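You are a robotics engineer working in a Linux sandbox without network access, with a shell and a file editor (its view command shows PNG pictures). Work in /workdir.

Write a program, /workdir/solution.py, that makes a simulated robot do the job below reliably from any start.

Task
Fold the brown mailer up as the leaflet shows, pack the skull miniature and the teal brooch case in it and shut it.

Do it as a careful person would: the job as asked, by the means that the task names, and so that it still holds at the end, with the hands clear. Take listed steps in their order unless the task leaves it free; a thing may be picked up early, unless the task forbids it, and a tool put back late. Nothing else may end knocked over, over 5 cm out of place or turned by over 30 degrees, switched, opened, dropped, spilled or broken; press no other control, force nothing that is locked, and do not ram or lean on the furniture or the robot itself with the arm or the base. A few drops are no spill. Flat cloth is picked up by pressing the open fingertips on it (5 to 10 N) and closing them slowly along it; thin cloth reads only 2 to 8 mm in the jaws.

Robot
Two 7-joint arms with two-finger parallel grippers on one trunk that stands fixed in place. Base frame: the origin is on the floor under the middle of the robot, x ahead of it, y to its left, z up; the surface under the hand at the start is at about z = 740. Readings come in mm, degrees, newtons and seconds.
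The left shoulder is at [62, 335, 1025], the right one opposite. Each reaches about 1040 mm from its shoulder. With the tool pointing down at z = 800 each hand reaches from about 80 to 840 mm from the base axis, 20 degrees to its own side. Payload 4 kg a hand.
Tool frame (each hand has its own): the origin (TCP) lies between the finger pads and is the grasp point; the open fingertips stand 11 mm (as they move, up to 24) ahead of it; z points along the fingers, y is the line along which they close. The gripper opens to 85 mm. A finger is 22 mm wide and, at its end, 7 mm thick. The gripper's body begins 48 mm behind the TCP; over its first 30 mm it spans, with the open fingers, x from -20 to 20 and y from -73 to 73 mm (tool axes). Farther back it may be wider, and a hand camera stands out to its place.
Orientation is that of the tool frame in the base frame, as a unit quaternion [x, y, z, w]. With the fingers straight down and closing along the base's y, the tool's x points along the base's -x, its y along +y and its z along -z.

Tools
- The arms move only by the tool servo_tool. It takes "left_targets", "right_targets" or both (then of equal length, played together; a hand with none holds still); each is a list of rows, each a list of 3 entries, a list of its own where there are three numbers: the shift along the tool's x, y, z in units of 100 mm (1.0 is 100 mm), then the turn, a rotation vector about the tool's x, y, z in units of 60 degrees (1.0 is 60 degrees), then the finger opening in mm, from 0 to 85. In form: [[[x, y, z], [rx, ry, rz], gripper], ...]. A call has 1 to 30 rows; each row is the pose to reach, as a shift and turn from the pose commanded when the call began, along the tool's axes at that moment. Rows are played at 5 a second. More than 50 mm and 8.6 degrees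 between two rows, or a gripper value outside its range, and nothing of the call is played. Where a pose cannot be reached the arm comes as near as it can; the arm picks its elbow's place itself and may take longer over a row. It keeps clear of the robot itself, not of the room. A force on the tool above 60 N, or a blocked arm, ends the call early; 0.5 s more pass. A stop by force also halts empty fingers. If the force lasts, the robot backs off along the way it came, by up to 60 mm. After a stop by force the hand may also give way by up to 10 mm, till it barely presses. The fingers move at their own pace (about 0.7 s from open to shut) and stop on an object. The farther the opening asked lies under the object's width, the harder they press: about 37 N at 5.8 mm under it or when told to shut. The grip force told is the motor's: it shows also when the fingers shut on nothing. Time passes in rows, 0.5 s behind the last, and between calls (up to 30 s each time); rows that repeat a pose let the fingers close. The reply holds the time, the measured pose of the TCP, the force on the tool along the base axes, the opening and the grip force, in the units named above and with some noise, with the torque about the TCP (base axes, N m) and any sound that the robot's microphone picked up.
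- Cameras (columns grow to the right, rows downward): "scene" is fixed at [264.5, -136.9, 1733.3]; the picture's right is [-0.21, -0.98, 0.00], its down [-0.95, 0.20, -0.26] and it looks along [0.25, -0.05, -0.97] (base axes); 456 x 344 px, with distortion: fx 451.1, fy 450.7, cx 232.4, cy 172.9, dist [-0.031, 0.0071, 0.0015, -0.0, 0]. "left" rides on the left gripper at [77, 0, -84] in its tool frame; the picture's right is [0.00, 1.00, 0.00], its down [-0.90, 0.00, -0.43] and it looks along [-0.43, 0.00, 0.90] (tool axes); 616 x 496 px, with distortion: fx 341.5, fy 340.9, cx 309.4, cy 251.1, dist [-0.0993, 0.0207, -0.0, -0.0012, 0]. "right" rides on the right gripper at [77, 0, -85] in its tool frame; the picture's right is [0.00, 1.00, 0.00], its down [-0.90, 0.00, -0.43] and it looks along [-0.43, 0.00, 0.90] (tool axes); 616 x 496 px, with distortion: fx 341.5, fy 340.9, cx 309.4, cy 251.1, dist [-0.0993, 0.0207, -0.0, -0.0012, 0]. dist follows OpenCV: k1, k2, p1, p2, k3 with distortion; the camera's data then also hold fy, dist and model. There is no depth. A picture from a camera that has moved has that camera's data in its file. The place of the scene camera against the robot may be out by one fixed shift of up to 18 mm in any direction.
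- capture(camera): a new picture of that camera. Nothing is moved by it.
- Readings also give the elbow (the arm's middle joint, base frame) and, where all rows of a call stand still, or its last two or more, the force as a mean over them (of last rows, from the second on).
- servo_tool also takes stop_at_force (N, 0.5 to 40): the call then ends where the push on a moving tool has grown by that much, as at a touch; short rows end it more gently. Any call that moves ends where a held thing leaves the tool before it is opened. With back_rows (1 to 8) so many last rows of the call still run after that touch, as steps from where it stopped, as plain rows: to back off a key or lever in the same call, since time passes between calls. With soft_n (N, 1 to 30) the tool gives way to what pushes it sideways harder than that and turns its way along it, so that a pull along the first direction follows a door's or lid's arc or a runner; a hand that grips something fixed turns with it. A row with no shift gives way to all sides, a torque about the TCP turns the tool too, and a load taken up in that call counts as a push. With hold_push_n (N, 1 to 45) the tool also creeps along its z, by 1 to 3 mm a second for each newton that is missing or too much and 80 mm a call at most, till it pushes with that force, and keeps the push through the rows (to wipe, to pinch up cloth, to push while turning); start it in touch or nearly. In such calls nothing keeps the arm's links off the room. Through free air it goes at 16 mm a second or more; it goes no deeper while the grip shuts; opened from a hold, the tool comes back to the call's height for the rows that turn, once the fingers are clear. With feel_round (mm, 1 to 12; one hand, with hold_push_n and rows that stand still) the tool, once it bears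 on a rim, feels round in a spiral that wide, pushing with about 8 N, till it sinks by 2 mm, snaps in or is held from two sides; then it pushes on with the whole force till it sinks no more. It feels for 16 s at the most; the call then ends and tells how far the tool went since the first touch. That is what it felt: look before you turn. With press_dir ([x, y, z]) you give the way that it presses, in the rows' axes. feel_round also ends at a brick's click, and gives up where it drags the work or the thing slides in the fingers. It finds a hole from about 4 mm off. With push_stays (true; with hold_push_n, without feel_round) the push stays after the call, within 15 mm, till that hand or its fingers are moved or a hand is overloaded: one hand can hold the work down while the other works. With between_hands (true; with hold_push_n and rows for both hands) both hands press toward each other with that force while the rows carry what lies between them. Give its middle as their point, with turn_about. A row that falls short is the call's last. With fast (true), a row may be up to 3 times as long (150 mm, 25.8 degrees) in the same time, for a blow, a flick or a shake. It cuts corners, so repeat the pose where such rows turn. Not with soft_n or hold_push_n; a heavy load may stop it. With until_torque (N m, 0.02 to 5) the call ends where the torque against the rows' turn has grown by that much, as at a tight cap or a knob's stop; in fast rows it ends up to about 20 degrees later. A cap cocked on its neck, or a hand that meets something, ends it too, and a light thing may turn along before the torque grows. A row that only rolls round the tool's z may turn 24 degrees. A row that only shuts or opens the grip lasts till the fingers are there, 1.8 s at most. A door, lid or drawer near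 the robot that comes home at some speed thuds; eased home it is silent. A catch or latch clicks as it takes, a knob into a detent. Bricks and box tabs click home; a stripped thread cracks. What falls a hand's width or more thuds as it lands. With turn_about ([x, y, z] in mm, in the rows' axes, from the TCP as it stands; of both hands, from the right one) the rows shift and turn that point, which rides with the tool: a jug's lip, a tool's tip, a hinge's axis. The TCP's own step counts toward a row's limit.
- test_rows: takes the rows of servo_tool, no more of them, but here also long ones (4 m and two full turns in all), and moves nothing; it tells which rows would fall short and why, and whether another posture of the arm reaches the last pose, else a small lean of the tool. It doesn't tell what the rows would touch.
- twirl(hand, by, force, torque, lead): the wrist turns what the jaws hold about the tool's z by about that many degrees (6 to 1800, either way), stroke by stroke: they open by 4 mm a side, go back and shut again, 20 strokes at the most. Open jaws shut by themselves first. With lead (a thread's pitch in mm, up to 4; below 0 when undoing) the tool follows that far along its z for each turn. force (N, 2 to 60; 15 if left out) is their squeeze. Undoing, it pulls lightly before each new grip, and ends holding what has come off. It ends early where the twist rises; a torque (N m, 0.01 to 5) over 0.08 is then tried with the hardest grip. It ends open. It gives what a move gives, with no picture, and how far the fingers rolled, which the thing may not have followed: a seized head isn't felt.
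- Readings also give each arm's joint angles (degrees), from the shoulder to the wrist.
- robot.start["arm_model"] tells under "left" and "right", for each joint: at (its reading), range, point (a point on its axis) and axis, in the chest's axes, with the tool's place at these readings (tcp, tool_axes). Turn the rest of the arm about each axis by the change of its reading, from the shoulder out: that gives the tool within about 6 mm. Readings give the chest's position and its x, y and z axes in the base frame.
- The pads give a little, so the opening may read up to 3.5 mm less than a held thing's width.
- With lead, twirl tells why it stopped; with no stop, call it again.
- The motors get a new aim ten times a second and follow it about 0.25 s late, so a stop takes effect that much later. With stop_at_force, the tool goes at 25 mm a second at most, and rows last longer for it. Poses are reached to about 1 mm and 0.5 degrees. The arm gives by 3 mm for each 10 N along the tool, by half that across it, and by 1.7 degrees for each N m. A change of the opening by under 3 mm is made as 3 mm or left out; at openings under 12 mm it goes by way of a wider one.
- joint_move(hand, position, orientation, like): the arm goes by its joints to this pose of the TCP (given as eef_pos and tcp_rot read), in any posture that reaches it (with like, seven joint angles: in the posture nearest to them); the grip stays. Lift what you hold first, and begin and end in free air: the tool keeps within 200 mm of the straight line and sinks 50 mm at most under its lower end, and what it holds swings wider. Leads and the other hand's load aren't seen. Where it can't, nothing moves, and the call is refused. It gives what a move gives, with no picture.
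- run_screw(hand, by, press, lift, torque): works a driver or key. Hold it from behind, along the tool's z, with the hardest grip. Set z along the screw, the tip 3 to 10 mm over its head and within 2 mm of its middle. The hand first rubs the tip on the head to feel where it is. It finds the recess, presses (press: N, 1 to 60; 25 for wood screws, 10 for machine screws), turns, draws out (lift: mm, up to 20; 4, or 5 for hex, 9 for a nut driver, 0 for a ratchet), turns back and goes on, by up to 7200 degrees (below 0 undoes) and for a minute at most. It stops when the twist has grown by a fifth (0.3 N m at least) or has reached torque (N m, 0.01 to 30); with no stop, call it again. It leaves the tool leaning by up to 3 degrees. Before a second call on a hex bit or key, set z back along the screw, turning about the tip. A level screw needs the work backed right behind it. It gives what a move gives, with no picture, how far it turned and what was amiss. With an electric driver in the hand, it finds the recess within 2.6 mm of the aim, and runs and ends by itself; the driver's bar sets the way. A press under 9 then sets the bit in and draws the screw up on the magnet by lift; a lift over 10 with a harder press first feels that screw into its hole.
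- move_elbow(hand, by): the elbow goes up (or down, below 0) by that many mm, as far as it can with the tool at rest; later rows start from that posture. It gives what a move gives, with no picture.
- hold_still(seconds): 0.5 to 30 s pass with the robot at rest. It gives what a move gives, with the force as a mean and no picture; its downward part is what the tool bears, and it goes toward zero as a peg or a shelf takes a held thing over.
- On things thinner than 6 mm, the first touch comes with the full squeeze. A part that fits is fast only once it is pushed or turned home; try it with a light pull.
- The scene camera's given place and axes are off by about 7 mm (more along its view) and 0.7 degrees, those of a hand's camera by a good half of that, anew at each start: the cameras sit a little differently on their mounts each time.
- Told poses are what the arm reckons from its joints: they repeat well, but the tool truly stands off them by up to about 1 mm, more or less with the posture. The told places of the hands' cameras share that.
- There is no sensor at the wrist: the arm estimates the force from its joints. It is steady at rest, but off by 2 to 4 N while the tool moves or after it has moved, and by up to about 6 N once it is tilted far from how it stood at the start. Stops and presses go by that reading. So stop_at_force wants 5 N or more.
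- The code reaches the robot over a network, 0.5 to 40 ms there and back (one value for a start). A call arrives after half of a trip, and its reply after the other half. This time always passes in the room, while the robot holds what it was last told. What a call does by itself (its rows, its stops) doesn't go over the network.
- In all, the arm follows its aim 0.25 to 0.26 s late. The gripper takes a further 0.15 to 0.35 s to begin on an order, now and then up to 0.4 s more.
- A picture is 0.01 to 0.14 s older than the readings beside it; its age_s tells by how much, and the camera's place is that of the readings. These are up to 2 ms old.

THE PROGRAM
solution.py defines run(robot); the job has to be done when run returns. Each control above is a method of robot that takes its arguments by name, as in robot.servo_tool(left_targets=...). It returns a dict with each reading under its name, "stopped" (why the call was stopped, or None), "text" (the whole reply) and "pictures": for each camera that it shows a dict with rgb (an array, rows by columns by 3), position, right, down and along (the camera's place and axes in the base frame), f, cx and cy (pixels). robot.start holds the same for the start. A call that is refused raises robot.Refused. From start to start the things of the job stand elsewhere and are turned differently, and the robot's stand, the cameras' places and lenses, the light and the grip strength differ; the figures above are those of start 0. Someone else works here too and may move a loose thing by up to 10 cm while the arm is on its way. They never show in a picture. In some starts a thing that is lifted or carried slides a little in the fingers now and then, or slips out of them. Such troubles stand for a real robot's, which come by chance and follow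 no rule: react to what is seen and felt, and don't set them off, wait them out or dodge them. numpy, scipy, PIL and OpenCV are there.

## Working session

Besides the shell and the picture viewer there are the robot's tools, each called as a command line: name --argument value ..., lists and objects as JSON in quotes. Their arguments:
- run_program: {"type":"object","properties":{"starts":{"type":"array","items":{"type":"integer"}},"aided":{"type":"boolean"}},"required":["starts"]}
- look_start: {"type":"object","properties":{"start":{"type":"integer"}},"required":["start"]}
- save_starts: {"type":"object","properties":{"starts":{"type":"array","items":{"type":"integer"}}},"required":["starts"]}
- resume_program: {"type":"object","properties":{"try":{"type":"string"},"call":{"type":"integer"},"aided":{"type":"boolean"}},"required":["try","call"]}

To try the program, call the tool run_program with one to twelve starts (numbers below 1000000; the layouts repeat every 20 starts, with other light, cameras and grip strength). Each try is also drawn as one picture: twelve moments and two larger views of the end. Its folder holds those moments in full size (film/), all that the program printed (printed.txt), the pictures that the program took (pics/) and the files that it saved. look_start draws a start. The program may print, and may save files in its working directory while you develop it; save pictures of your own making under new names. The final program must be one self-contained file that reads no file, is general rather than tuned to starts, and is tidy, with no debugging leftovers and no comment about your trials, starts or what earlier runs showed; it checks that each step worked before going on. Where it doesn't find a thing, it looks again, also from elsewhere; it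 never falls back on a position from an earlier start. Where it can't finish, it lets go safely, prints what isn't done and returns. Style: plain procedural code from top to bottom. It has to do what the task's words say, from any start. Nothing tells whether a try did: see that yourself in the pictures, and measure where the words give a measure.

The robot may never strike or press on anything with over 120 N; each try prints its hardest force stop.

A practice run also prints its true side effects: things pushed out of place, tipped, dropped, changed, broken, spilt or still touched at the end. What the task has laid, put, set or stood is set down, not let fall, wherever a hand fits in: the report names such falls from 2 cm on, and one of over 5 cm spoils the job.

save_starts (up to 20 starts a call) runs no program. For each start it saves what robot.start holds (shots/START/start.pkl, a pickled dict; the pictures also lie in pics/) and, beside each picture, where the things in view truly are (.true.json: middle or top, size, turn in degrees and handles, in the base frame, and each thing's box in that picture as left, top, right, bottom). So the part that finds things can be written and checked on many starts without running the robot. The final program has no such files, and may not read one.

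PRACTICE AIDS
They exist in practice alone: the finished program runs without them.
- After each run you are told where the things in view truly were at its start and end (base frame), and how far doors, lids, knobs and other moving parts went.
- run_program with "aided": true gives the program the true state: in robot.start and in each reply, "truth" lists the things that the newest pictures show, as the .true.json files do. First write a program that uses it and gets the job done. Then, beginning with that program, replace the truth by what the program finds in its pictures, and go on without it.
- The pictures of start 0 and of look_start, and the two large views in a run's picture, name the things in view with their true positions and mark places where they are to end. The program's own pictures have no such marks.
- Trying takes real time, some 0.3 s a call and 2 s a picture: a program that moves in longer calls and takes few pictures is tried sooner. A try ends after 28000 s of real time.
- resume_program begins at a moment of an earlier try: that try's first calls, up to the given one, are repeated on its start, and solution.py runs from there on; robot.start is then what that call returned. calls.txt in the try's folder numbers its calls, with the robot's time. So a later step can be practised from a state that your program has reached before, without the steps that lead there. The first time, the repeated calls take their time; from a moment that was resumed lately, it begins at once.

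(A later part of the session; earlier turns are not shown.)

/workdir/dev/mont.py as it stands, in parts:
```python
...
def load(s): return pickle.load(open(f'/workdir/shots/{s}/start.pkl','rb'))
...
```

```bash
cd /workdir; cat > dev/base.py <<'E'
import numpy as np, cv2, pickle, os
from scipy.spatial.transform import Rotation as Rot, Slerp

def pose(r,h):
    return np.array(r[h+'_eef_pos'],float), Rot.from_quat(r[h+'_tcp_rot']).as_matrix()
def frame(z,y):
    z=np.array(z,float); z/=np.linalg.norm(z); y=np.array(y,float); y=y-z*(y@z); y/=np.linalg.norm(y)
    return np.column_stack([np.cross(y,z),y,z])
class Arms:
    def __init__(s,robot):
        s.robot=robot; s.r=robot.start
        s.p={};s.R={};s.g={}
        for h in('left','right'):
            s.p[h],s.R[h]=pose(s.r,h); s.g[h]=min(85,s.r[h+'_opening'])
    def go(s,h,p,R=None,g=None,step=45,**kw):
        p=np.array(p,float); R=s.R[h] if R is None else R; g=s.g[h] if g is None else g
        while True:
            d=s.R[h].T@(p-s.p[h]); w=Rot.from_matrix(s.R[h].T@R).as_rotvec(degrees=True)
            n=max(1,int(np.ceil(max(np.linalg.norm(d)/step,np.linalg.norm(w)/8))))
            m=min(n,30)
            rows=[[list(d*i/n/100),list(w*i/n/60),g] for i in range(1,m+1)]
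            s.r=s.robot.servo_tool(**{h+'_targets':rows},**kw)
            s.p[h]=s.p[h]+s.R[h]@d*m/n; s.R[h]=s.R[h]@Rot.from_rotvec(w*m/n,degrees=True).as_matrix(); s.g[h]=g
            if m==n or s.r['stopped']: return s.r
E
cat dev/base.py > solution.py; cat >> solution.py <<'E'
def run(robot):
    print(os.getcwd(), os.listdir('.'), os.path.exists('/workdir/dev'))
    A=Arms(robot)
    pics=[]
    r=A.go('right',[560,-356,930],frame([0.75,0,-0.66],[0,1,0])); print(r['text'], r.keys(), r['pictures'].keys())
    r=robot.capture(camera='right'); print(r['text'], r.keys())
    for y,z in[(-260,990),(-450,990),(-450,870),(-260,870)]:
        x=700-(990-z)*0.5
        r=A.go('right',[x-30,y,z-20],frame([0.6,0,-0.8],[0,1,0])); print(r['text'])
        robot.capture(camera='right')
    A.go('right',[450,-450,1050],frame([0,0,-1],[0,1,0]))
    for x,y in[(600,0),(720,0),(600,120),(600,-120)]:
        r=A.go('left',[x-20,y,900],frame([-0.43,0,-0.9],[0,1,0])); print(r['text'])
        pics.append(robot.capture(camera='left')['pictures']['left'])
    pickle.dump(pics,open('blank.pkl','wb'))
E
```

```text
(no output)
```

run_program --starts '[0]'

```text
start 0: the program ran to its end; ended at 20 s after 19 calls; force stops 0; side effects: none; picture: runs/002_start0/film.png
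truly, at the start (base frame, mm): brown mailer middle [529.0, -17.0, 741.0], turned -72.0 degrees; skull miniature middle [589.0, -281.0, 748.0], turned -102.0 degrees; brown mailer inside top [533.0, -16.0, 743.0], turned -72.0 degrees; teal brooch case middle [492.0, -378.0, 748.0], turned -57.0 degrees; brown mailer left front ear middle [422.0, 56.0, 741.0], turned to -0.0 degrees (shut 90.0, open 0.0); brown mailer left outer wall middle [494.0, 90.0, 741.0], turned to -0.0 degrees (shut 90.0, open 0.0); brown mailer left wall top middle [484.0, 121.0, 741.0], turned to -0.0 degrees (shut 90.0, open 0.0); brown mailer front wall middle [453.0, -42.0, 741.0], turned to 0.0 degrees (shut 90.0, open 0.0); brown mailer left inner wall middle [475.0, 151.0, 741.0], turned to -0.0 degrees (shut 90.0, open 0.0); brown mailer left back ear middle [573.0, 105.0, 741.0], turned to 0.0 degrees (shut 90.0, open 0.0); brown mailer back wall middle [606.0, 8.0, 741.0], turned to -0.0 degrees (shut 90.0, open 0.0); leaflet middle [758.0, -356.0, 873.0], turned -90.0 degrees; brown mailer right front ear middle [486.0, -139.0, 741.0], turned to -0.0 degrees (shut 90.0, open 0.0); brown mailer right outer wall middle [564.0, -124.0, 741.0], turned to -0.0 degrees (shut 90.0, open 0.0); brown mailer left lid wing middle [652.0, 121.0, 741.0], turned to 0.0 degrees (shut 90.0, open 0.0); brown mailer lid middle [681.0, 32.0, 741.0], turned to -0.0 degrees (shut 90.0, open 0.0)
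truly, at the end (base frame, mm): brown mailer middle [529.0, -17.0, 741.0], turned -72.0 degrees; skull miniature middle [589.0, -281.0, 748.0], turned -102.0 degrees; brown mailer inside top [533.0, -16.0, 743.0], turned -72.0 degrees; teal brooch case middle [492.0, -378.0, 748.0], turned -57.0 degrees; brown mailer right front ear middle [486.0, -139.0, 741.0], turned to -0.0 degrees (shut 90.0, open 0.0); brown mailer front wall middle [453.0, -42.0, 741.0], turned to 0.0 degrees (shut 90.0, open 0.0); brown mailer right outer wall middle [564.0, -124.0, 741.0], turned to -0.0 degrees (shut 90.0, open 0.0); brown mailer right wall top middle [574.0, -155.0, 741.0], turned to -0.0 degrees (shut 90.0, open 0.0); brown mailer right inner wall middle [584.0, -185.0, 741.0], turned to -0.0 degrees (shut 90.0, open 0.0); brown mailer left front ear middle [422.0, 56.0, 741.0], turned to -0.0 degrees (shut 90.0, open 0.0); brown mailer right back ear middle [636.0, -90.0, 741.0], turned to 0.0 degrees (shut 90.0, open 0.0); brown mailer back wall middle [606.0, 8.0, 741.0], turned to -0.0 degrees (shut 90.0, open 0.0); brown mailer left outer wall middle [494.0, 90.0, 741.0], turned to -0.0 degrees (shut 90.0, open 0.0); brown mailer left wall top middle [484.0, 121.0, 741.0], turned to -0.0 degrees (shut 90.0, open 0.0); brown mailer left back ear middle [573.0, 105.0, 741.0], turned to 0.0 degrees (shut 90.0, open 0.0); brown mailer right lid wing middle [710.0, -56.0, 741.0], turned to 0.0 degrees (shut 90.0, open 0.0)
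truly, parts that move: brown mailer left front ear turns from 90 (shut) to 0 (open) degrees: -0 at the start, -0 to -0 on the way, -0 at the end; brown mailer left outer wall turns from 90 (shut) to 0 (open) degrees: -0 at the start, -0 to -0 on the way, -0 at the end; brown mailer left wall top turns from 90 (shut) to 0 (open) degrees: -0 at the start, -0 to -0 on the way, -0 at the end; brown mailer front wall turns from 90 (shut) to 0 (open) degrees: 0 at the start, 0 to 0 on the way, 0 at the end; brown mailer left inner wall turns from 90 (shut) to 0 (open) degrees: -0 at the start, -0 to -0 on the way, -0 at the end; brown mailer left back ear turns from 90 (shut) to 0 (open) degrees: 0 at the start, 0 to 0 on the way, 0 at the end; brown mailer back wall turns from 90 (shut) to 0 (open) degrees: -0 at the start, -0 to -0 on the way, -0 at the end; brown mailer right front ear turns from 90 (shut) to 0 (open) degrees: -0 at the start, -0 to -0 on the way, -0 at the end
0.0], [0.0, 1.0, 0.0], [0.0, 0.0, 1.0]]
t: 16.1
left_eef_pos: [572.8, 4.3, 904.1]
left_tcp_rot: [0.0, 0.979, -0.002, -0.205]
left_contact_force: [1.2, -3.1, 0.1]
left_ft_torque: [0.36, 0.1, -0.23]
left_opening: 85.3
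left_finger_force: 0.0
left_joint angles: [25.7, 74.1, -18.3, 8.4, 4.9, 118.2, 147.5]
left_elbow: [426.2, 159.9, 1141.9]
left hand out of reach, approached as far as the arm can: row 1 (row 1: joint 6 at its end (1 is at the shoulder); short by 38.0 mm and 0.0 degrees)
right_eef_pos: [449.4, -449.4, 1050.5]
right_tcp_rot: [-0.002, 1.0, 0.001, 0.003]
right_contact_force: [0.6, 0.5, -0.3]
right_ft_torque: [-0.05, 0.0, 0.0]
right_opening: 85.3
right_finger_force: 0.0
right_joint angles: [-42.8, 17.0, -34.4, 88.8, -170.4, -76.9, 7.7]
right_elbow: [142.9, -415.9, 1428.1]
left joints allow a turn about the tool's z of: [30.0, -320.0]
chest position: [0.1, -0.1, 1024.8]
chest axes: [[1.0, 0.0, 0.0], [0.0, 1.0, 0.0], [0.0, 0.0, 1.0]]
t: 18.2
left_eef_pos: [452.5, 124.2, 899.8]
left_tcp_rot: [0.0, 0.979, -0.004, -0.204]
left_contact_force: [-0.8, -1.2, -1.7]
left_ft_torque: [0.39, 0.03, -0.07]
left_opening: 85.3
left_finger_force: 0.1
left_joint angles: [11.3, 43.6, -18.7, 77.0, 1.8, 82.0, 152.0]
left_elbow: [344.1, 279.0, 1331.0]
right_eef_pos: [449.9, -449.6, 1050.1]
right_tcp_rot: [-0.002, 1.0, 0.001, 0.003]
right_contact_force: [0.1, 0.5, -0.4]
right_ft_torque: [-0.07, -0.04, 0.01]
right_opening: 85.3
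right_finger_force: 0.0
right_joint angles: [-42.8, 17.0, -34.4, 88.8, -170.4, -76.9, 7.7]
right_elbow: [142.9, -415.9, 1428.1]
left joints allow a turn about the tool's z of: [70.0, -360.0]
chest position: [0.1, -0.1, 1024.8]
chest axes: [[1.0, 0.0001, 0.0], [-0.0001, 1.0, 0.0], [0.0, 0.0, 1.0]]
t: 19.9
left_eef_pos: [452.9, -115.4, 900.3]
left_tcp_rot: [0.0, 0.979, -0.001, -0.204]
left_contact_force: [0.5, -2.9, -0.7]
left_ft_torque: [0.35, 0.22, -0.23]
left_opening: 85.3
left_finger_force: 0.1
left_joint angles: [35.8, 62.9, -18.6, 35.2, -0.6, 99.7, 133.0]
left_elbow: [366.0, 116.2, 1217.9]
right_eef_pos: [449.8, -449.6, 1050.1]
right_tcp_rot: [-0.002, 1.0, 0.0, 0.003]
right_contact_force: [0.4, 0.1, -0.7]
right_ft_torque: [0.05, -0.03, -0.01]
right_opening: 85.3
right_finger_force: 0.1
right_joint angles: [-42.8, 17.0, -34.4, 88.9, -170.3, -76.9, 7.6]
right_elbow: [142.9, -415.9, 1428.1]
left joints allow a turn about the tool's z of: [50.0, -320.0]
chest position: [0.1, -0.1, 1024.8]
chest axes: [[1.0, 0.0, 0.0], [0.0, 1.0, 0.0], [0.0, 0.0, 1.0]]
```

```bash
cd /workdir; ls runs runs/002_start0 runs/002_start0/pics; head -22 runs/002_start0/printed.txt; cat runs/002_start0/calls.txt | cut -c1-200; grep -n "out of reach" runs/002_start0/printed.txt
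```

```text
runs:
002_start0

runs/002_start0:
blank.pkl
calls.txt
film
film.png
pics
printed.txt
solution.py

runs/002_start0/pics:
000_left.json
000_left.png
000_right.json
000_right.png
000_scene.json
000_scene.png
002_right.json
002_right.png
005_right.json
005_right.png
007_right.json
007_right.png
009_right.json
009_right.png
011_right.json
011_right.png
015_left.json
015_left.png
017_left.json
017_left.png
019_left.json
019_left.png
022_left.json
022_left.png
/workdir/runs/002_start0 ['.link', 'solution.py', 'printed.txt', 'pics'] True
t: 3.1
left_eef_pos: [457.6, 50.4, 982.2]
left_tcp_rot: [0.001, 1.0, 0.0, 0.0]
left_contact_force: [0.1, -0.2, -0.8]
left_ft_torque: [0.04, 0.04, -0.06]
left_opening: 85.3
left_finger_force: 0.1
left_joint angles: [23.0, 28.5, -19.0, 82.6, 9.4, 70.5, 137.1]
left_elbow: [245.0, 258.1, 1396.0]
right_eef_pos: [560.1, -355.8, 930.7]
right_tcp_rot: [-0.002, 0.911, 0.001, 0.412]
right_contact_force: [0.1, 0.3, -2.9]
right_ft_torque: [-0.16, -0.4, -0.07]
right_opening: 85.3
right_finger_force: 0.0
right_joint angles: [35.7, 26.3, 54.9, 137.6, -132.6, 36.5, -47.4]
right_elbow: [220.1, -224.9, 1400.0]
right joints allow a turn about the tool's z of: [170.0, -270.0]
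chest position: [0.1, -0.1, 1024.8]
chest axes: [[1.0, 0.0, 0.0], [0.0, 1.0, 0.0], [0.0, 0.0, 1.0]] dict_keys(['stopped', 'text', 't', 'left_eef_pos', 'left_tcp_rot', 'left_contact_force', 'left_ft_torque', 'left_opening', 'left_finger_force', 'left_joint angles', 'left_elbow', 'right_eef_pos', 'right_tcp_rot', 'right_contact_force', 'right_ft_torque', 'right_opening', 'right_finger_force', 'right_joint angles', 'right_elbow', "right joints allow a turn about the tool's z of", 'chest position', 'chest axes', 'pictures']) dict_keys([])
taken dict_keys(['stopped', 'text', 'taken', 'pictures'])
1 3.1 s servo_tool
2 3.1 s capture
3 6.3 s servo_tool
4 6.3 s capture
5 7.8 s servo_tool
6 7.8 s capture
7 9.3 s servo_tool
8 9.3 s capture
9 10.8 s servo_tool
10 10.8 s capture
11 13.3 s servo_tool
12 15.4 s servo_tool
13 15.4 s capture
14 16.1 s servo_tool
15 16.1 s capture
16 18.2 s servo_tool
17 18.2 s capture
18 19.9 s servo_tool
19 19.9 s capture
112:left hand out of reach, approached as far as the arm can: row 4 (row 4: joint 6 at its end (1 is at the shoulder); short by 11.0 mm and 2.0 degrees)
133:left hand out of reach, approached as far as the arm can: row 1 (row 1: joint 6 at its end (1 is at the shoulder); short by 38.0 mm and 0.0 degrees)
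```

View /workdir/runs/002_start0/pics/002_right.png

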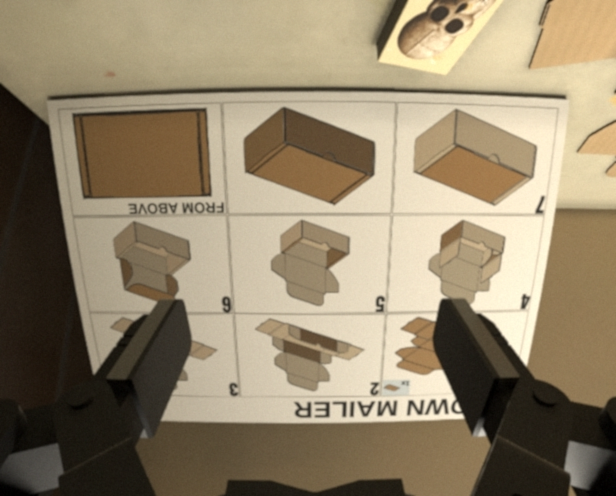

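View /workdir/runs/002_start0/pics/005_right.png

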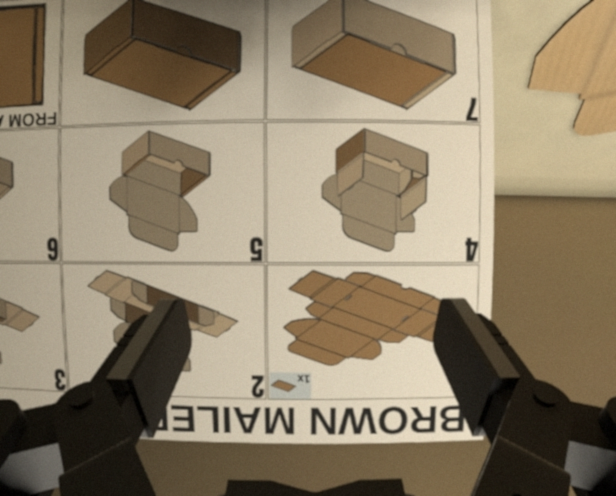

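```bash
cd /workdir; python3 - <<'E'
import cv2,numpy as np
P='runs/002_start0/pics/'
a=cv2.imread(P+'005_right.png')[::-1,::-1]; b=cv2.imread(P+'007_right.png')[::-1,::-1]
o=np.hstack([a[60:496,110:616],b[60:496,0:460]])
cv2.imwrite('view/leaf.png',cv2.resize(o,None,fx=2,fy=2,interpolation=cv2.INTER_CUBIC))
E
```

```text
(no output)
```

View /workdir/view/leaf.png

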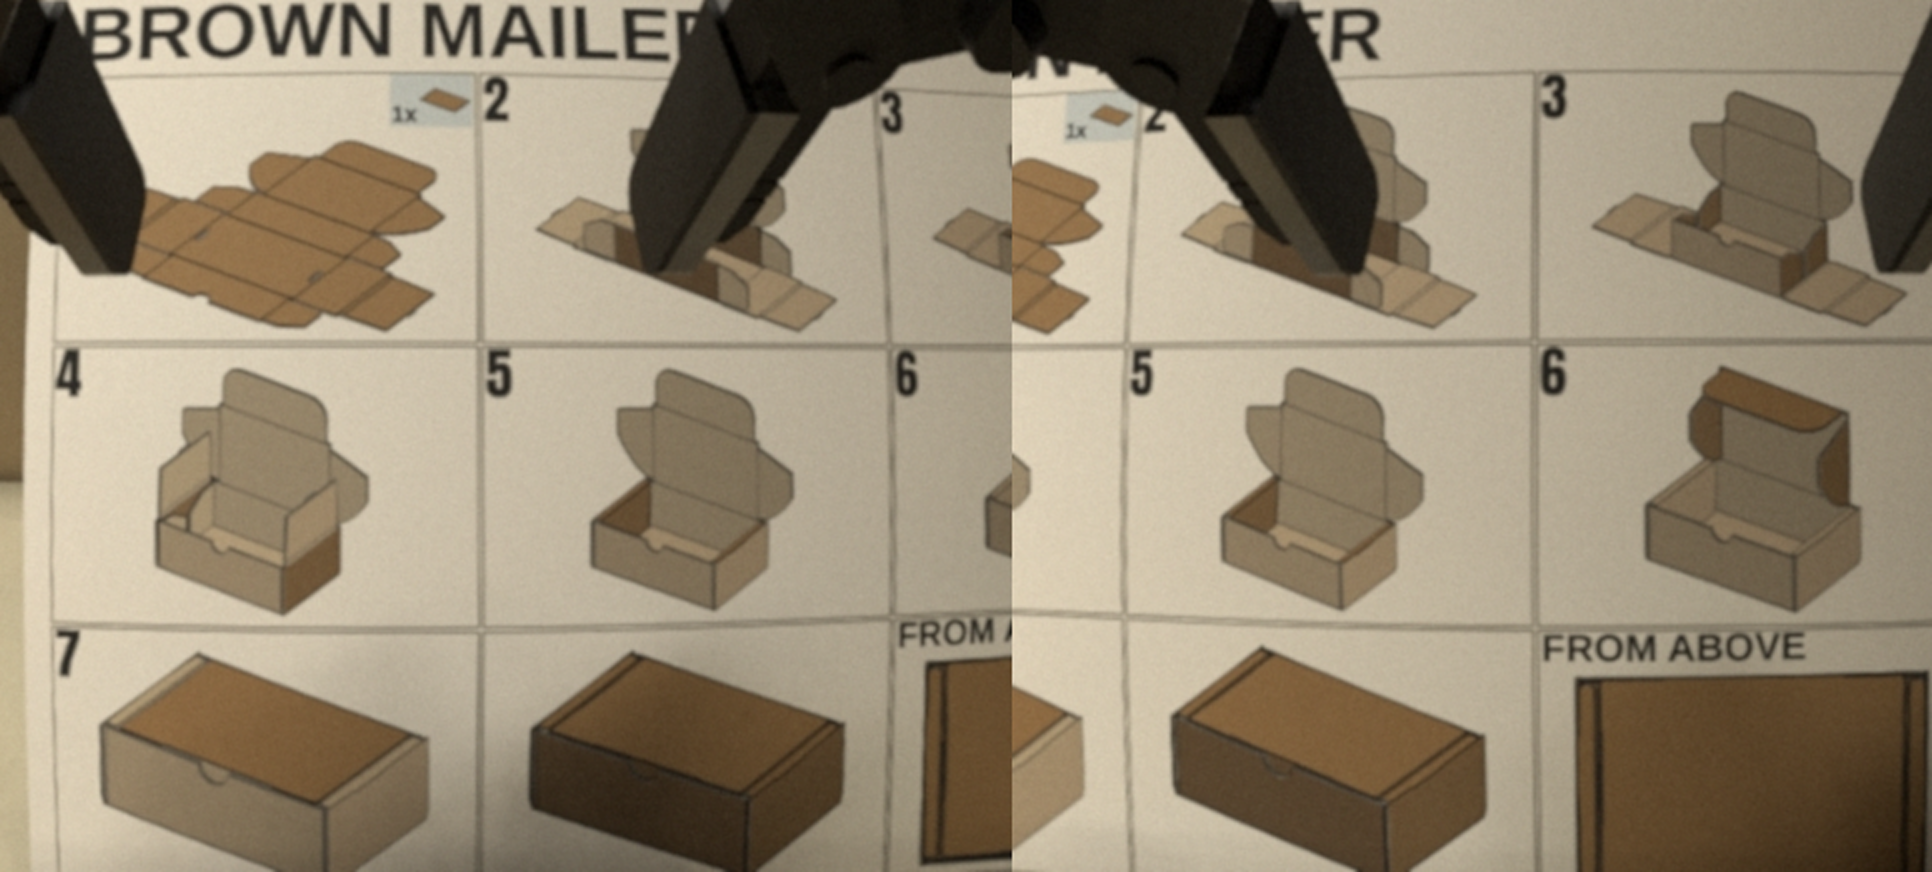

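```bash
cd /workdir; cat > dev/cam.py <<'E'
import numpy as np, cv2
def project(pic,P):
    d=np.asarray(P,float)-pic['position']
    z=d@pic['along']; z=np.where(z>1,z,np.nan)
    x=d@pic['right']/z; y=d@pic['down']/z
    k1,k2,p1,p2,k3=pic['dist']; r2=x*x+y*y; r2=np.where(r2<2.2,r2,np.nan)
    f=1+k1*r2+k2*r2*r2+k3*r2**3
    u=pic['f']*(x*f+2*p1*x*y+p2*(r2+2*x*x))+pic['cx']; v=pic['fy']*(y*f+p1*(r2+2*y*y)+2*p2*x*y)+pic['cy']
    return np.stack([u,v],-1)
def ortho(pic,c,yaw,ur,vr,res,z=742.):
    a=np.radians(yaw); U=np.array([np.cos(a),np.sin(a),0]); V=np.array([-np.sin(a),np.cos(a),0])
    u,v=np.meshgrid(np.arange(ur[0],ur[1],res),np.arange(vr[1],vr[0],-res))
    P=np.array([c[0],c[1],z])+u[...,None]*U+v[...,None]*V
    m=np.nan_to_num(project(pic,P),nan=-9).astype(np.float32)
    return cv2.remap(pic['rgb'],m[...,0],m[...,1],cv2.INTER_CUBIC)
E
python3 - <<'E'
import sys; sys.path.insert(0,'dev')
from cam import *; import pickle
P=pickle.load(open('runs/002_start0/blank.pkl','rb'))
o=[]
for p in P:
    im=ortho(p,[529,-17],-72,(-220,220),(-125,275),0.5)[:,:,::-1].copy(); o.append(im)
cv2.imwrite('view/o.png',np.vstack([np.hstack(o[:2]),np.hstack(o[2:])]))
E
```

```text
(no output)
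```

View /workdir/view/o.png

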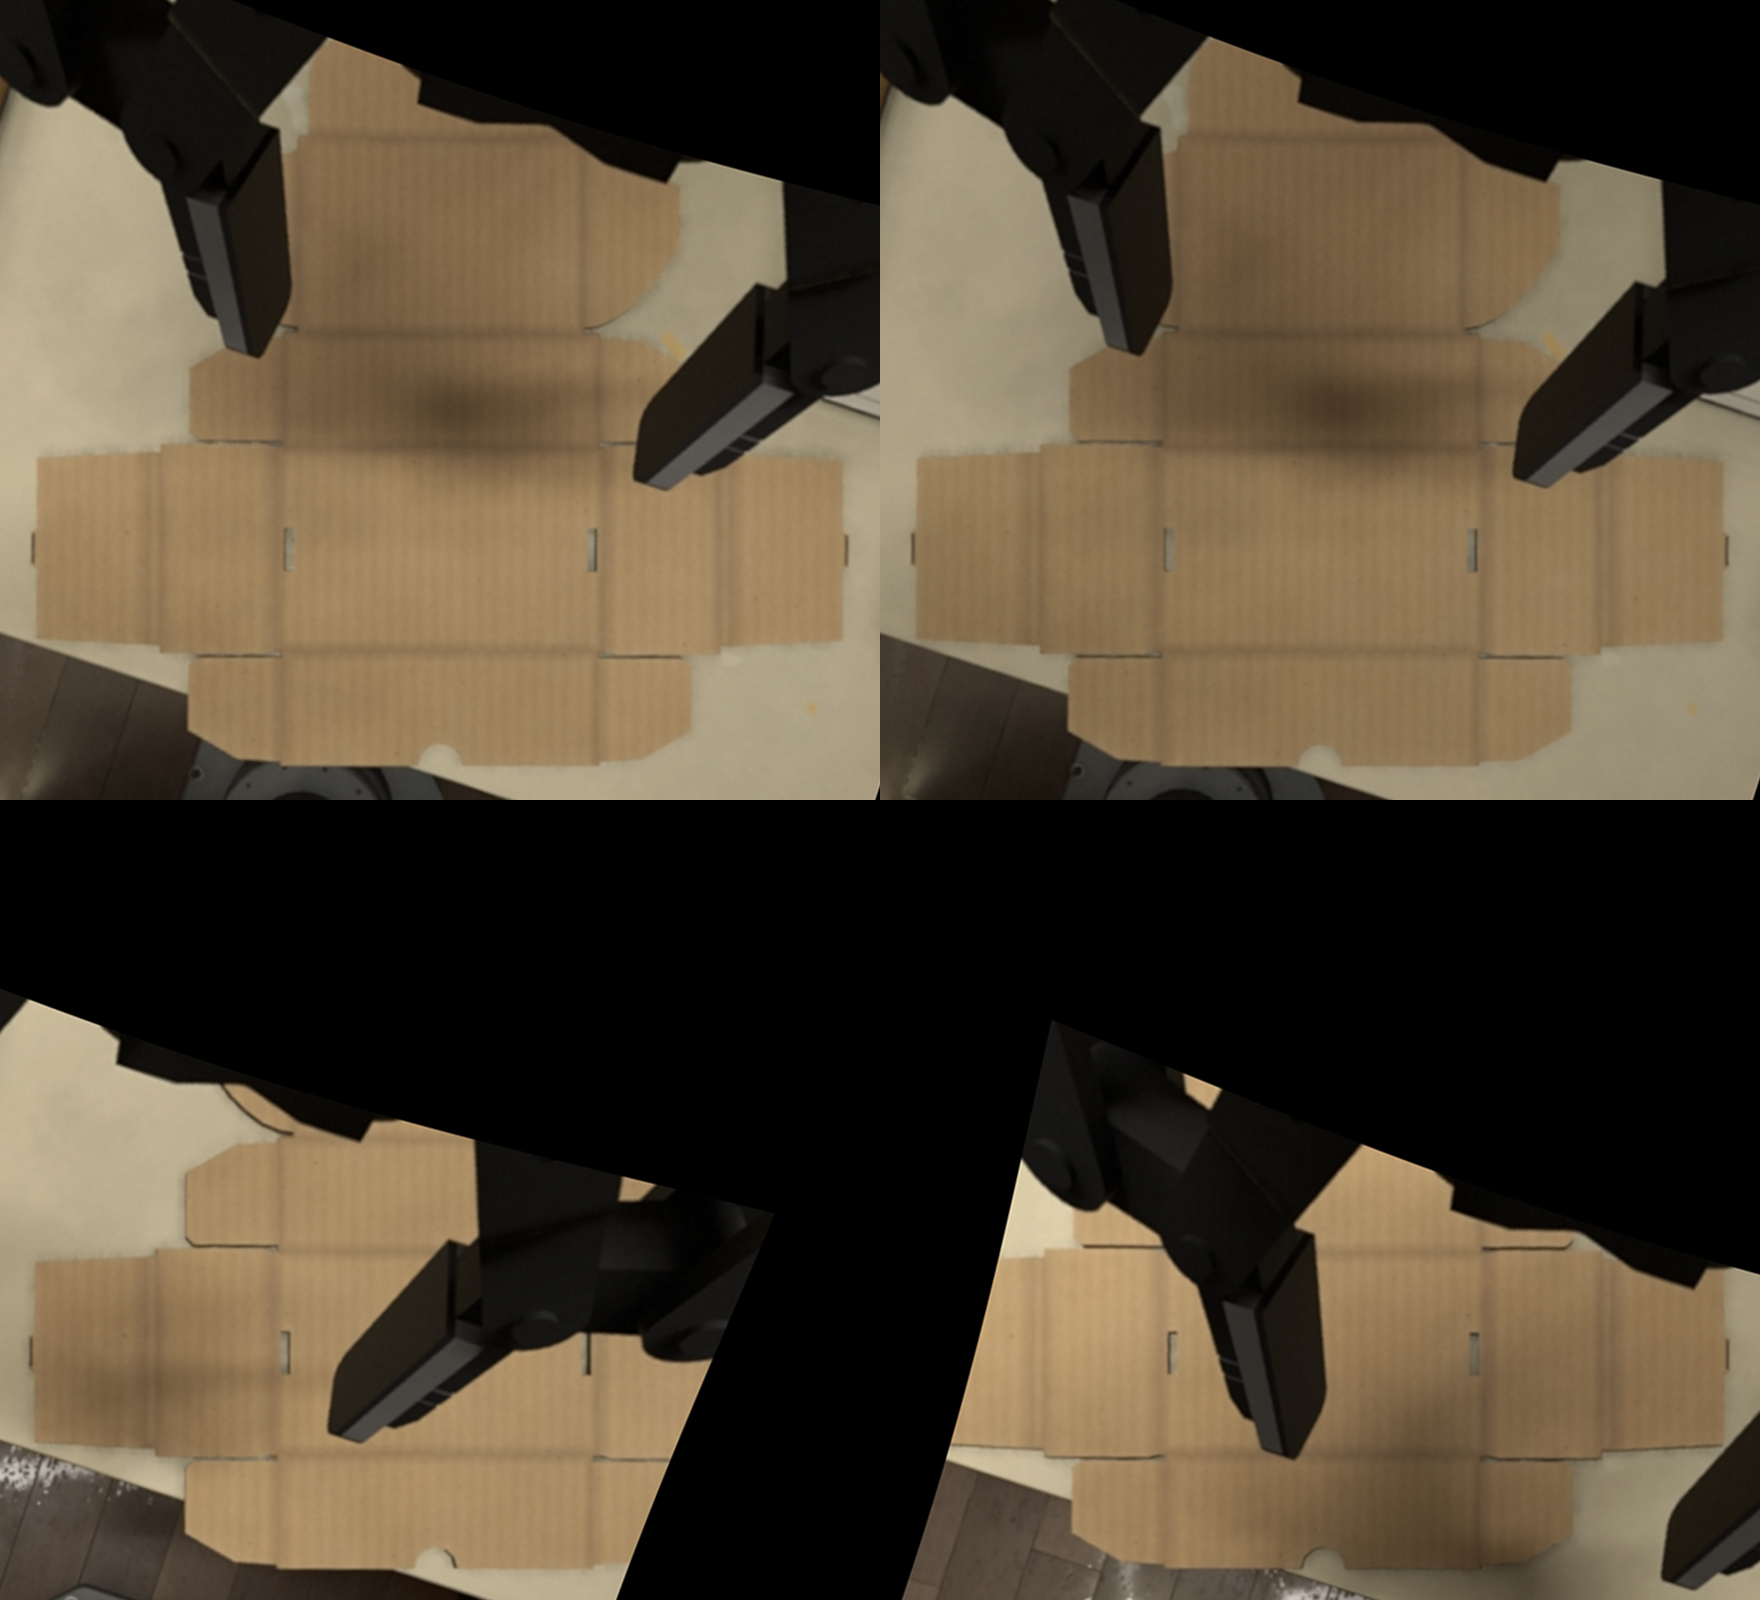

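```bash
cd /workdir; pip list 2>/dev/null | head -30; cat > dev/lib.py <<'E'
import numpy as np, cv2, pickle, os, sys
from scipy.spatial.transform import Rotation as Rot
np.set_printoptions(precision=1,suppress=True,linewidth=200)
S={}
HANDS=('left','right')
def unit(v):
    v=np.array(v,float); return v/np.linalg.norm(v)
def frame(z,y):
    z=unit(z); y=np.array(y,float); y=unit(y-z*(y@z))
    return np.column_stack([np.cross(y,z),y,z])
def turn(axis,deg): return Rot.from_rotvec(unit(axis)*deg,degrees=True).as_matrix()
def tip(g):
    return np.sqrt(57.5**2-(37-(85.4-g)/2)**2)-33
def measured(h):
    r=S['r']; return np.array(r[h+'_eef_pos'],float), Rot.from_quat(r[h+'_tcp_rot']).as_matrix()
def begin(robot):
    S['robot']=robot; S['r']=robot.start; S['n']=0
    for h in HANDS:
        o=S['r'][h+'_opening']
        S[h]=(*measured(h),0. if o<4 else min(85.,o))
def sync(h): S[h]=(*measured(h),S[h][2])
def play(paths,**kw):
    args={}
    for h,ps in paths.items():
        p0,R0,_=S[h]
        args[h+'_targets']=[[(R0.T@(p-p0)/100).tolist(),(Rot.from_matrix(R0.T@R).as_rotvec(degrees=True)/60).tolist(),float(g)] for p,R,g in ps]
    r=S['robot'].servo_tool(**args,**kw); S['r']=r; S['n']+=1
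    extra=[l for l in r['text'].split('\n') if not l.startswith(('t:','left_','right_','chest','left joints allow','right joints allow'))]
    if extra: print('   !',S['n'],extra)
    for h,ps in paths.items():
        S[h]=ps[-1]
        if r['stopped'] or 'hold_push_n' in kw or 'soft_n' in kw or any('out of reach' in l for l in extra): sync(h)
    return r
def steps(a,b,mm,deg):
    w=Rot.from_matrix(a[1].T@b[1]).as_rotvec(degrees=True)
    return max(1,int(np.ceil(max(np.linalg.norm(b[0]-a[0])/mm,np.linalg.norm(w)/deg))))
def between(a,b,f):
    w=Rot.from_matrix(a[1].T@b[1]).as_rotvec()
    return a[0]+(b[0]-a[0])*f, a[1]@Rot.from_rotvec(w*f).as_matrix(), (a[2]+(b[2]-a[2])*f)
def move(mm=35,deg=8,opts={},**ways):
    last={h:S[h] for h in ways}; rows={h:[] for h in ways}
    for i in range(max(len(w) for w in ways.values())):
        nxt={h:w[min(i,len(w)-1)] for h,w in ways.items()}
        n=max(steps(last[h],nxt[h],mm,deg) for h in ways)
        for h in ways: rows[h]+=[between(last[h],nxt[h],(k+1)/n) for k in range(n)]
        last=nxt
    N=len(next(iter(rows.values()))); i=0
    while i<N:
        j=min(N,i+30)
        for h in ways:
            for k in range(i,j):
                if Rot.from_matrix(S[h][1].T@rows[h][k][1]).magnitude()>2.8: j=k; break
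        r=play({h:rows[h][i:j] for h in ways},**opts); i=j
        if r['stopped']: break
    return r
def setbox(c,yaw):
    S['c']=np.array([c[0],c[1],740.]); S['B']=turn([0,0,1],yaw)
def W(p): return S['c']+S['B']@np.array(p,float)
def at(p,z=(0,0,-1),y=(-1,0,0),g=0,off=(0,0,0)):
    """tool pose that puts the finger tip middle (plus off, tool axes) at p in box frame"""
    R=S['B']@frame(z,y)
    return W(p)-R@(np.array(off,float)+[0,0,tip(g)]),R,g
def where(h):
    p,R=measured(h); return S['B'].T@(p+R[:,2]*tip(min(85,S['r'][h+'_opening']))-S['c'])
def force(h): return S['B'].T@np.array(S['r'][h+'_contact_force'])
def shifted(h,d,g=None): return S[h][0]+S['B']@np.array(d,float),S[h][1],S[h][2] if g is None else g
def rep(tag=''):
    print(S['n'],tag,'t',S['r']['t'],*[f"| {h[0]} {where(h)} F{force(h)} g{S['r'][h+'_opening']}" for h in HANDS])
def things(r):
    t=r['truth']; t=t['things'] if isinstance(t,dict) else t
    return {x['name'].replace('brown mailer ',''):x for x in t}
SH=lambda n:''.join(w[0] for w in n.split()).upper()
def snap(tag='',cams=('scene',),box=False):
    T={}
    for c in cams:
        r=S['robot'].capture(camera=c); S['n']+=1
        cv2.imwrite(f"s{S['n']:03d}_{c}.png",r['pictures'][c]['rgb'][:,:,::-1])
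        if 'truth' in r: T.update(things(r))
    m=T.get('brown mailer')
    print(S['n'],'SNAP',tag,(m['centre'],m['yaw'],m['tilt']) if m else '',' '.join(f"{SH(n)}={x['now']:.0f}" for n,x in sorted(T.items()) if 'now' in x and abs(x['now'])>0.5))
    if box and m: setbox(m['centre'],m['yaw'])
    return T
E
cat > dev/sheet.py <<'E'
import sys,glob,cv2,numpy as np,os
# usage: sheet.py [run] [pattern] [cols] [scale] [crop x0,y0,x1,y1] [slice a:b:c]
a=sys.argv[1:]+['']*6
run=sorted(glob.glob('/workdir/runs/*'),key=lambda p:int(os.path.basename(p).split('_')[0]))[-1] if a[0] in('','-') else glob.glob('/workdir/runs/'+a[0]+'*')[0]
fs=sorted(glob.glob(run+'/'+(a[1] or 's*.png'))); cols=int(a[2] or 4); sc=float(a[3] or 1)
if a[5]: fs=fs[slice(*[int(x) if x else None for x in a[5].split(':')])]
ims=[]
for f in fs:
    im=cv2.imread(f)
    if a[4] and a[4]!='-': x0,y0,x1,y1=map(int,a[4].split(',')); im=im[y0:y1,x0:x1]
    im=cv2.resize(im,None,fx=sc,fy=sc,interpolation=cv2.INTER_CUBIC if sc>1 else cv2.INTER_AREA)
    if ims: im=cv2.resize(im,ims[0].shape[1::-1])
    cv2.putText(im,os.path.basename(f)[:-4],(3,14),0,0.5,(0,255,255),1); ims.append(im)
while len(ims)%cols: ims.append(ims[0]*0)
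cv2.imwrite('/workdir/view/s.png',np.vstack([np.hstack(ims[i:i+cols]) for i in range(0,len(ims),cols)])); print(run,len(fs))
E
cat > solution.py <<'E'
import sys; sys.path.insert(0,'/workdir/dev')
from lib import *
def run(robot):
    begin(robot); m=things(robot.start)['brown mailer']; setbox(m['centre'],m['yaw'])
    zl=(0.3,0,-1); 
    move(left=[at((-10,0,60),zl,(0,1,0),50)],right=[at((215,0,60),y=(0,-1,0))]); rep('above')
    move(left=[at((-10,0,15),zl,(0,1,0),50)],right=[at((215,0,12),y=(0,-1,0))]); rep('near')
    move(mm=2,right=[at((215,0,-8),y=(0,-1,0))],opts=dict(stop_at_force=6)); rep('touch')
    move(right=[S['right']]*4); rep('still')
    for i in range(3):
        move(right=[shifted('right',(0,0,0.7))]*3); rep('up')
    move(mm=2,left=[at((-10,0,0),zl,(0,1,0),50)],opts=dict(stop_at_force=6)); rep('touch L')
    move(left=[S['left']]*6,opts=dict(hold_push_n=15,push_stays=True)); rep('hold')
    snap()
E
```

```text
(no output)
```

run_program --starts '[2]' --aided true

```text
start 2: the program crashed; ended at 6 s after 4 calls; force stops 0; side effects: none; picture: runs/003_start2/film.png
truly, at the start (base frame, mm): brown mailer middle [530.0, 126.0, 741.0], turned -93.0 degrees; skull miniature middle [478.0, -167.0, 748.0], turned -86.0 degrees; brown mailer inside top [534.0, 126.0, 743.0], turned -93.0 degrees; teal brooch case middle [535.0, -252.0, 748.0], turned -50.0 degrees; brown mailer left outer wall middle [537.0, 238.0, 741.0], turned to -0.0 degrees (shut 90.0, open 0.0); brown mailer left front ear middle [457.0, 233.0, 741.0], turned to -0.0 degrees (shut 90.0, open 0.0); brown mailer front wall middle [450.0, 131.0, 741.0], turned to 0.0 degrees (shut 90.0, open 0.0); brown mailer left wall top middle [539.0,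 271.0, 741.0], turned to -0.0 degrees (shut 90.0, open 0.0); brown mailer left back ear middle [615.0, 224.0, 741.0], turned to 0.0 degrees (shut 90.0, open 0.0); brown mailer back wall middle [611.0, 121.0, 741.0], turned to -0.0 degrees (shut 90.0, open 0.0); brown mailer left inner wall middle [541.0, 302.0, 741.0], turned to -0.0 degrees (shut 90.0, open 0.0); brown mailer right front ear middle [445.0, 28.0, 741.0], turned to -0.0 degrees (shut 90.0, open 0.0); brown mailer right outer wall middle [524.0, 14.0, 741.0], turned to -0.0 degrees (shut 90.0, open 0.0); brown mailer right back ear middle [603.0, 19.0, 741.0], turned to 0.0 degrees (shut 90.0, open 0.0); brown mailer left lid wing middle [695.0, 209.0, 741.0], turned to 0.0 degrees (shut 90.0, open 0.0); brown mailer lid middle [689.0, 117.0, 741.0], turned to -0.0 degrees (shut 90.0, open 0.0)
truly, at the end (base frame, mm): brown mailer middle [530.0, 126.0, 741.0], turned -93.0 degrees; skull miniature middle [478.0, -167.0, 748.0], turned -86.0 degrees; brown mailer inside top [534.0, 126.0, 743.0], turned -93.0 degrees; teal brooch case middle [535.0, -252.0, 748.0], turned -50.0 degrees; brown mailer right inner wall middle [520.0, -50.0, 741.0], turned to -0.0 degrees (shut 90.0, open 0.0); brown mailer right wall top middle [522.0, -19.0, 741.0], turned to -0.0 degrees (shut 90.0, open 0.0); brown mailer right outer wall middle [524.0, 14.0, 741.0], turned to -0.0 degrees (shut 90.0, open 0.0); brown mailer front wall middle [450.0, 131.0, 741.0], turned to 0.0 degrees (shut 90.0, open 0.0); brown mailer left outer wall middle [537.0, 238.0, 741.0], turned to -0.0 degrees (shut 90.0, open 0.0); brown mailer back wall middle [611.0, 121.0, 741.0], turned to -0.0 degrees (shut 90.0, open 0.0); brown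 mailer left front ear middle [457.0, 233.0, 741.0], turned to -0.0 degrees (shut 90.0, open 0.0); brown mailer left back ear middle [615.0, 224.0, 741.0], turned to 0.0 degrees (shut 90.0, open 0.0); brown mailer right front ear middle [445.0, 28.0, 741.0], turned to -0.0 degrees (shut 90.0, open 0.0); brown mailer left wall top middle [539.0, 271.0, 741.0], turned to -0.0 degrees (shut 90.0, open 0.0); brown mailer right back ear middle [603.0, 19.0, 741.0], turned to 0.0 degrees (shut 90.0, open 0.0); brown mailer left inner wall middle [541.0, 302.0, 741.0], turned to -0.0 degrees (shut 90.0, open 0.0)
truly, parts that move: brown mailer left outer wall turns from 90 (shut) to 0 (open) degrees: -0 at the start, -0 to -0 on the way, -0 at the end; brown mailer left front ear turns from 90 (shut) to 0 (open) degrees: -0 at the start, -0 to -0 on the way, -0 at the end; brown mailer front wall turns from 90 (shut) to 0 (open) degrees: 0 at the start, 0 to 0 on the way, 0 at the end; brown mailer left wall top turns from 90 (shut) to 0 (open) degrees: -0 at the start, -0 to -0 on the way, -0 at the end; brown mailer left back ear turns from 90 (shut) to 0 (open) degrees: 0 at the start, 0 to 0 on the way, 0 at the end; brown mailer back wall turns from 90 (shut) to 0 (open) degrees: -0 at the start, -0 to -0 on the way, -0 at the end; brown mailer left inner wall turns from 90 (shut) to 0 (open) degrees: -0 at the start, -0 to -0 on the way, -0 at the end; brown mailer right front ear turns from 90 (shut) to 0 (open) degrees: -0 at the start, -0 to -0 on the way, -0 at the end
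   ! 1 ['left hand out of reach, approached as far as the arm can: row 10 (row 10: joint 7 at its end (1 is at the shoulder); short by 14.0 mm and 6.0 degrees)']
1 above t 3.0 | l [-20.   -3.3 110.3] F[ 0.5 -0.8  1.2] g56.0 | r [243.2  -5.9  96.8] F[-0.2  1.  -0.6] g14.8
   ! 2 ['left hand out of reach, approached as far as the arm can: row 1 (row 1: joint 7 at its end (1 is at the shoulder); short by 29.0 mm and 7.0 degrees)']
2 near t 4.0 | l [-19.1  -4.  105.8] F[ 0.4 -1.4  2. ] g50.0 | r [235.   -2.7  68.8] F[-0.4  0.1  0. ] g0.0
   ! 3 ['right hand out of reach, approached as far as the arm can: row 6 (row 6: joint 6, 7 at its end (1 is at the shoulder); short by 3.0 mm and 1.0 degrees)']
Traceback (most recent call last):
  File "solution.py", line 8, in run
    move(mm=2,right=[at((215,0,-8),y=(0,-1,0))],opts=dict(stop_at_force=6)); rep('touch')
    ~~~~^^^^^^^^^^^^^^^^^^^^^^^^^^^^^^^^^^^^^^^^^^^^^^^^^^^^^^^^^^^^^^^^^^^
  File "/workdir/dev/lib.py", line 53, in move
    r=play({h:rows[h][i:j] for h in ways},**opts); i=j
  File "/workdir/dev/lib.py", line 27, in play
    r=S['robot'].servo_tool(**args,**kw); S['r']=r; S['n']+=1
Refused: row 1 steps farther than a row can; nothing moved
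```

```bash
cd /workdir; cat > solution.py <<'E'
import sys; sys.path.insert(0,'/workdir/dev')
from lib import *
def run(robot):
    begin(robot); m=things(robot.start)['brown mailer']; setbox(m['centre'],m['yaw'])
    zl=(0,0,-1); 
    move(left=[at((-20,0,60),zl,g=50)],right=[at((215,0,60))]); rep('above')
    move(left=[at((-20,0,15),zl,g=50)],right=[at((215,0,12))]); rep('near')
    move(mm=2,right=[at((215,0,-8))],opts=dict(stop_at_force=6)); rep('touch')
    move(right=[S['right']]*4); rep('still')
    for i in range(3):
        move(right=[shifted('right',(0,0,0.7))]*3); rep('up')
    move(mm=2,left=[at((-20,0,0),zl,g=50)],opts=dict(stop_at_force=6)); rep('touch L')
    move(left=[S['left']]*6,opts=dict(hold_push_n=15,push_stays=True)); rep('hold')
    snap()
    move(right=[at((215,25,0.7))]); rep('side')
    for u in (212,210,209,208,207):
        move(right=[at((u,25,0.7))]*2); rep('in')
    for a in (3,6,10,15,20,30):
        r=np.radians(a)
        move(mm=1.5,right=[at((148+52*np.cos(r)+7,25,0.7+52*np.sin(r)))]*2); rep(f'lift {a}')
        if a in(10,30): snap()
E
```

```text
(no output)
```

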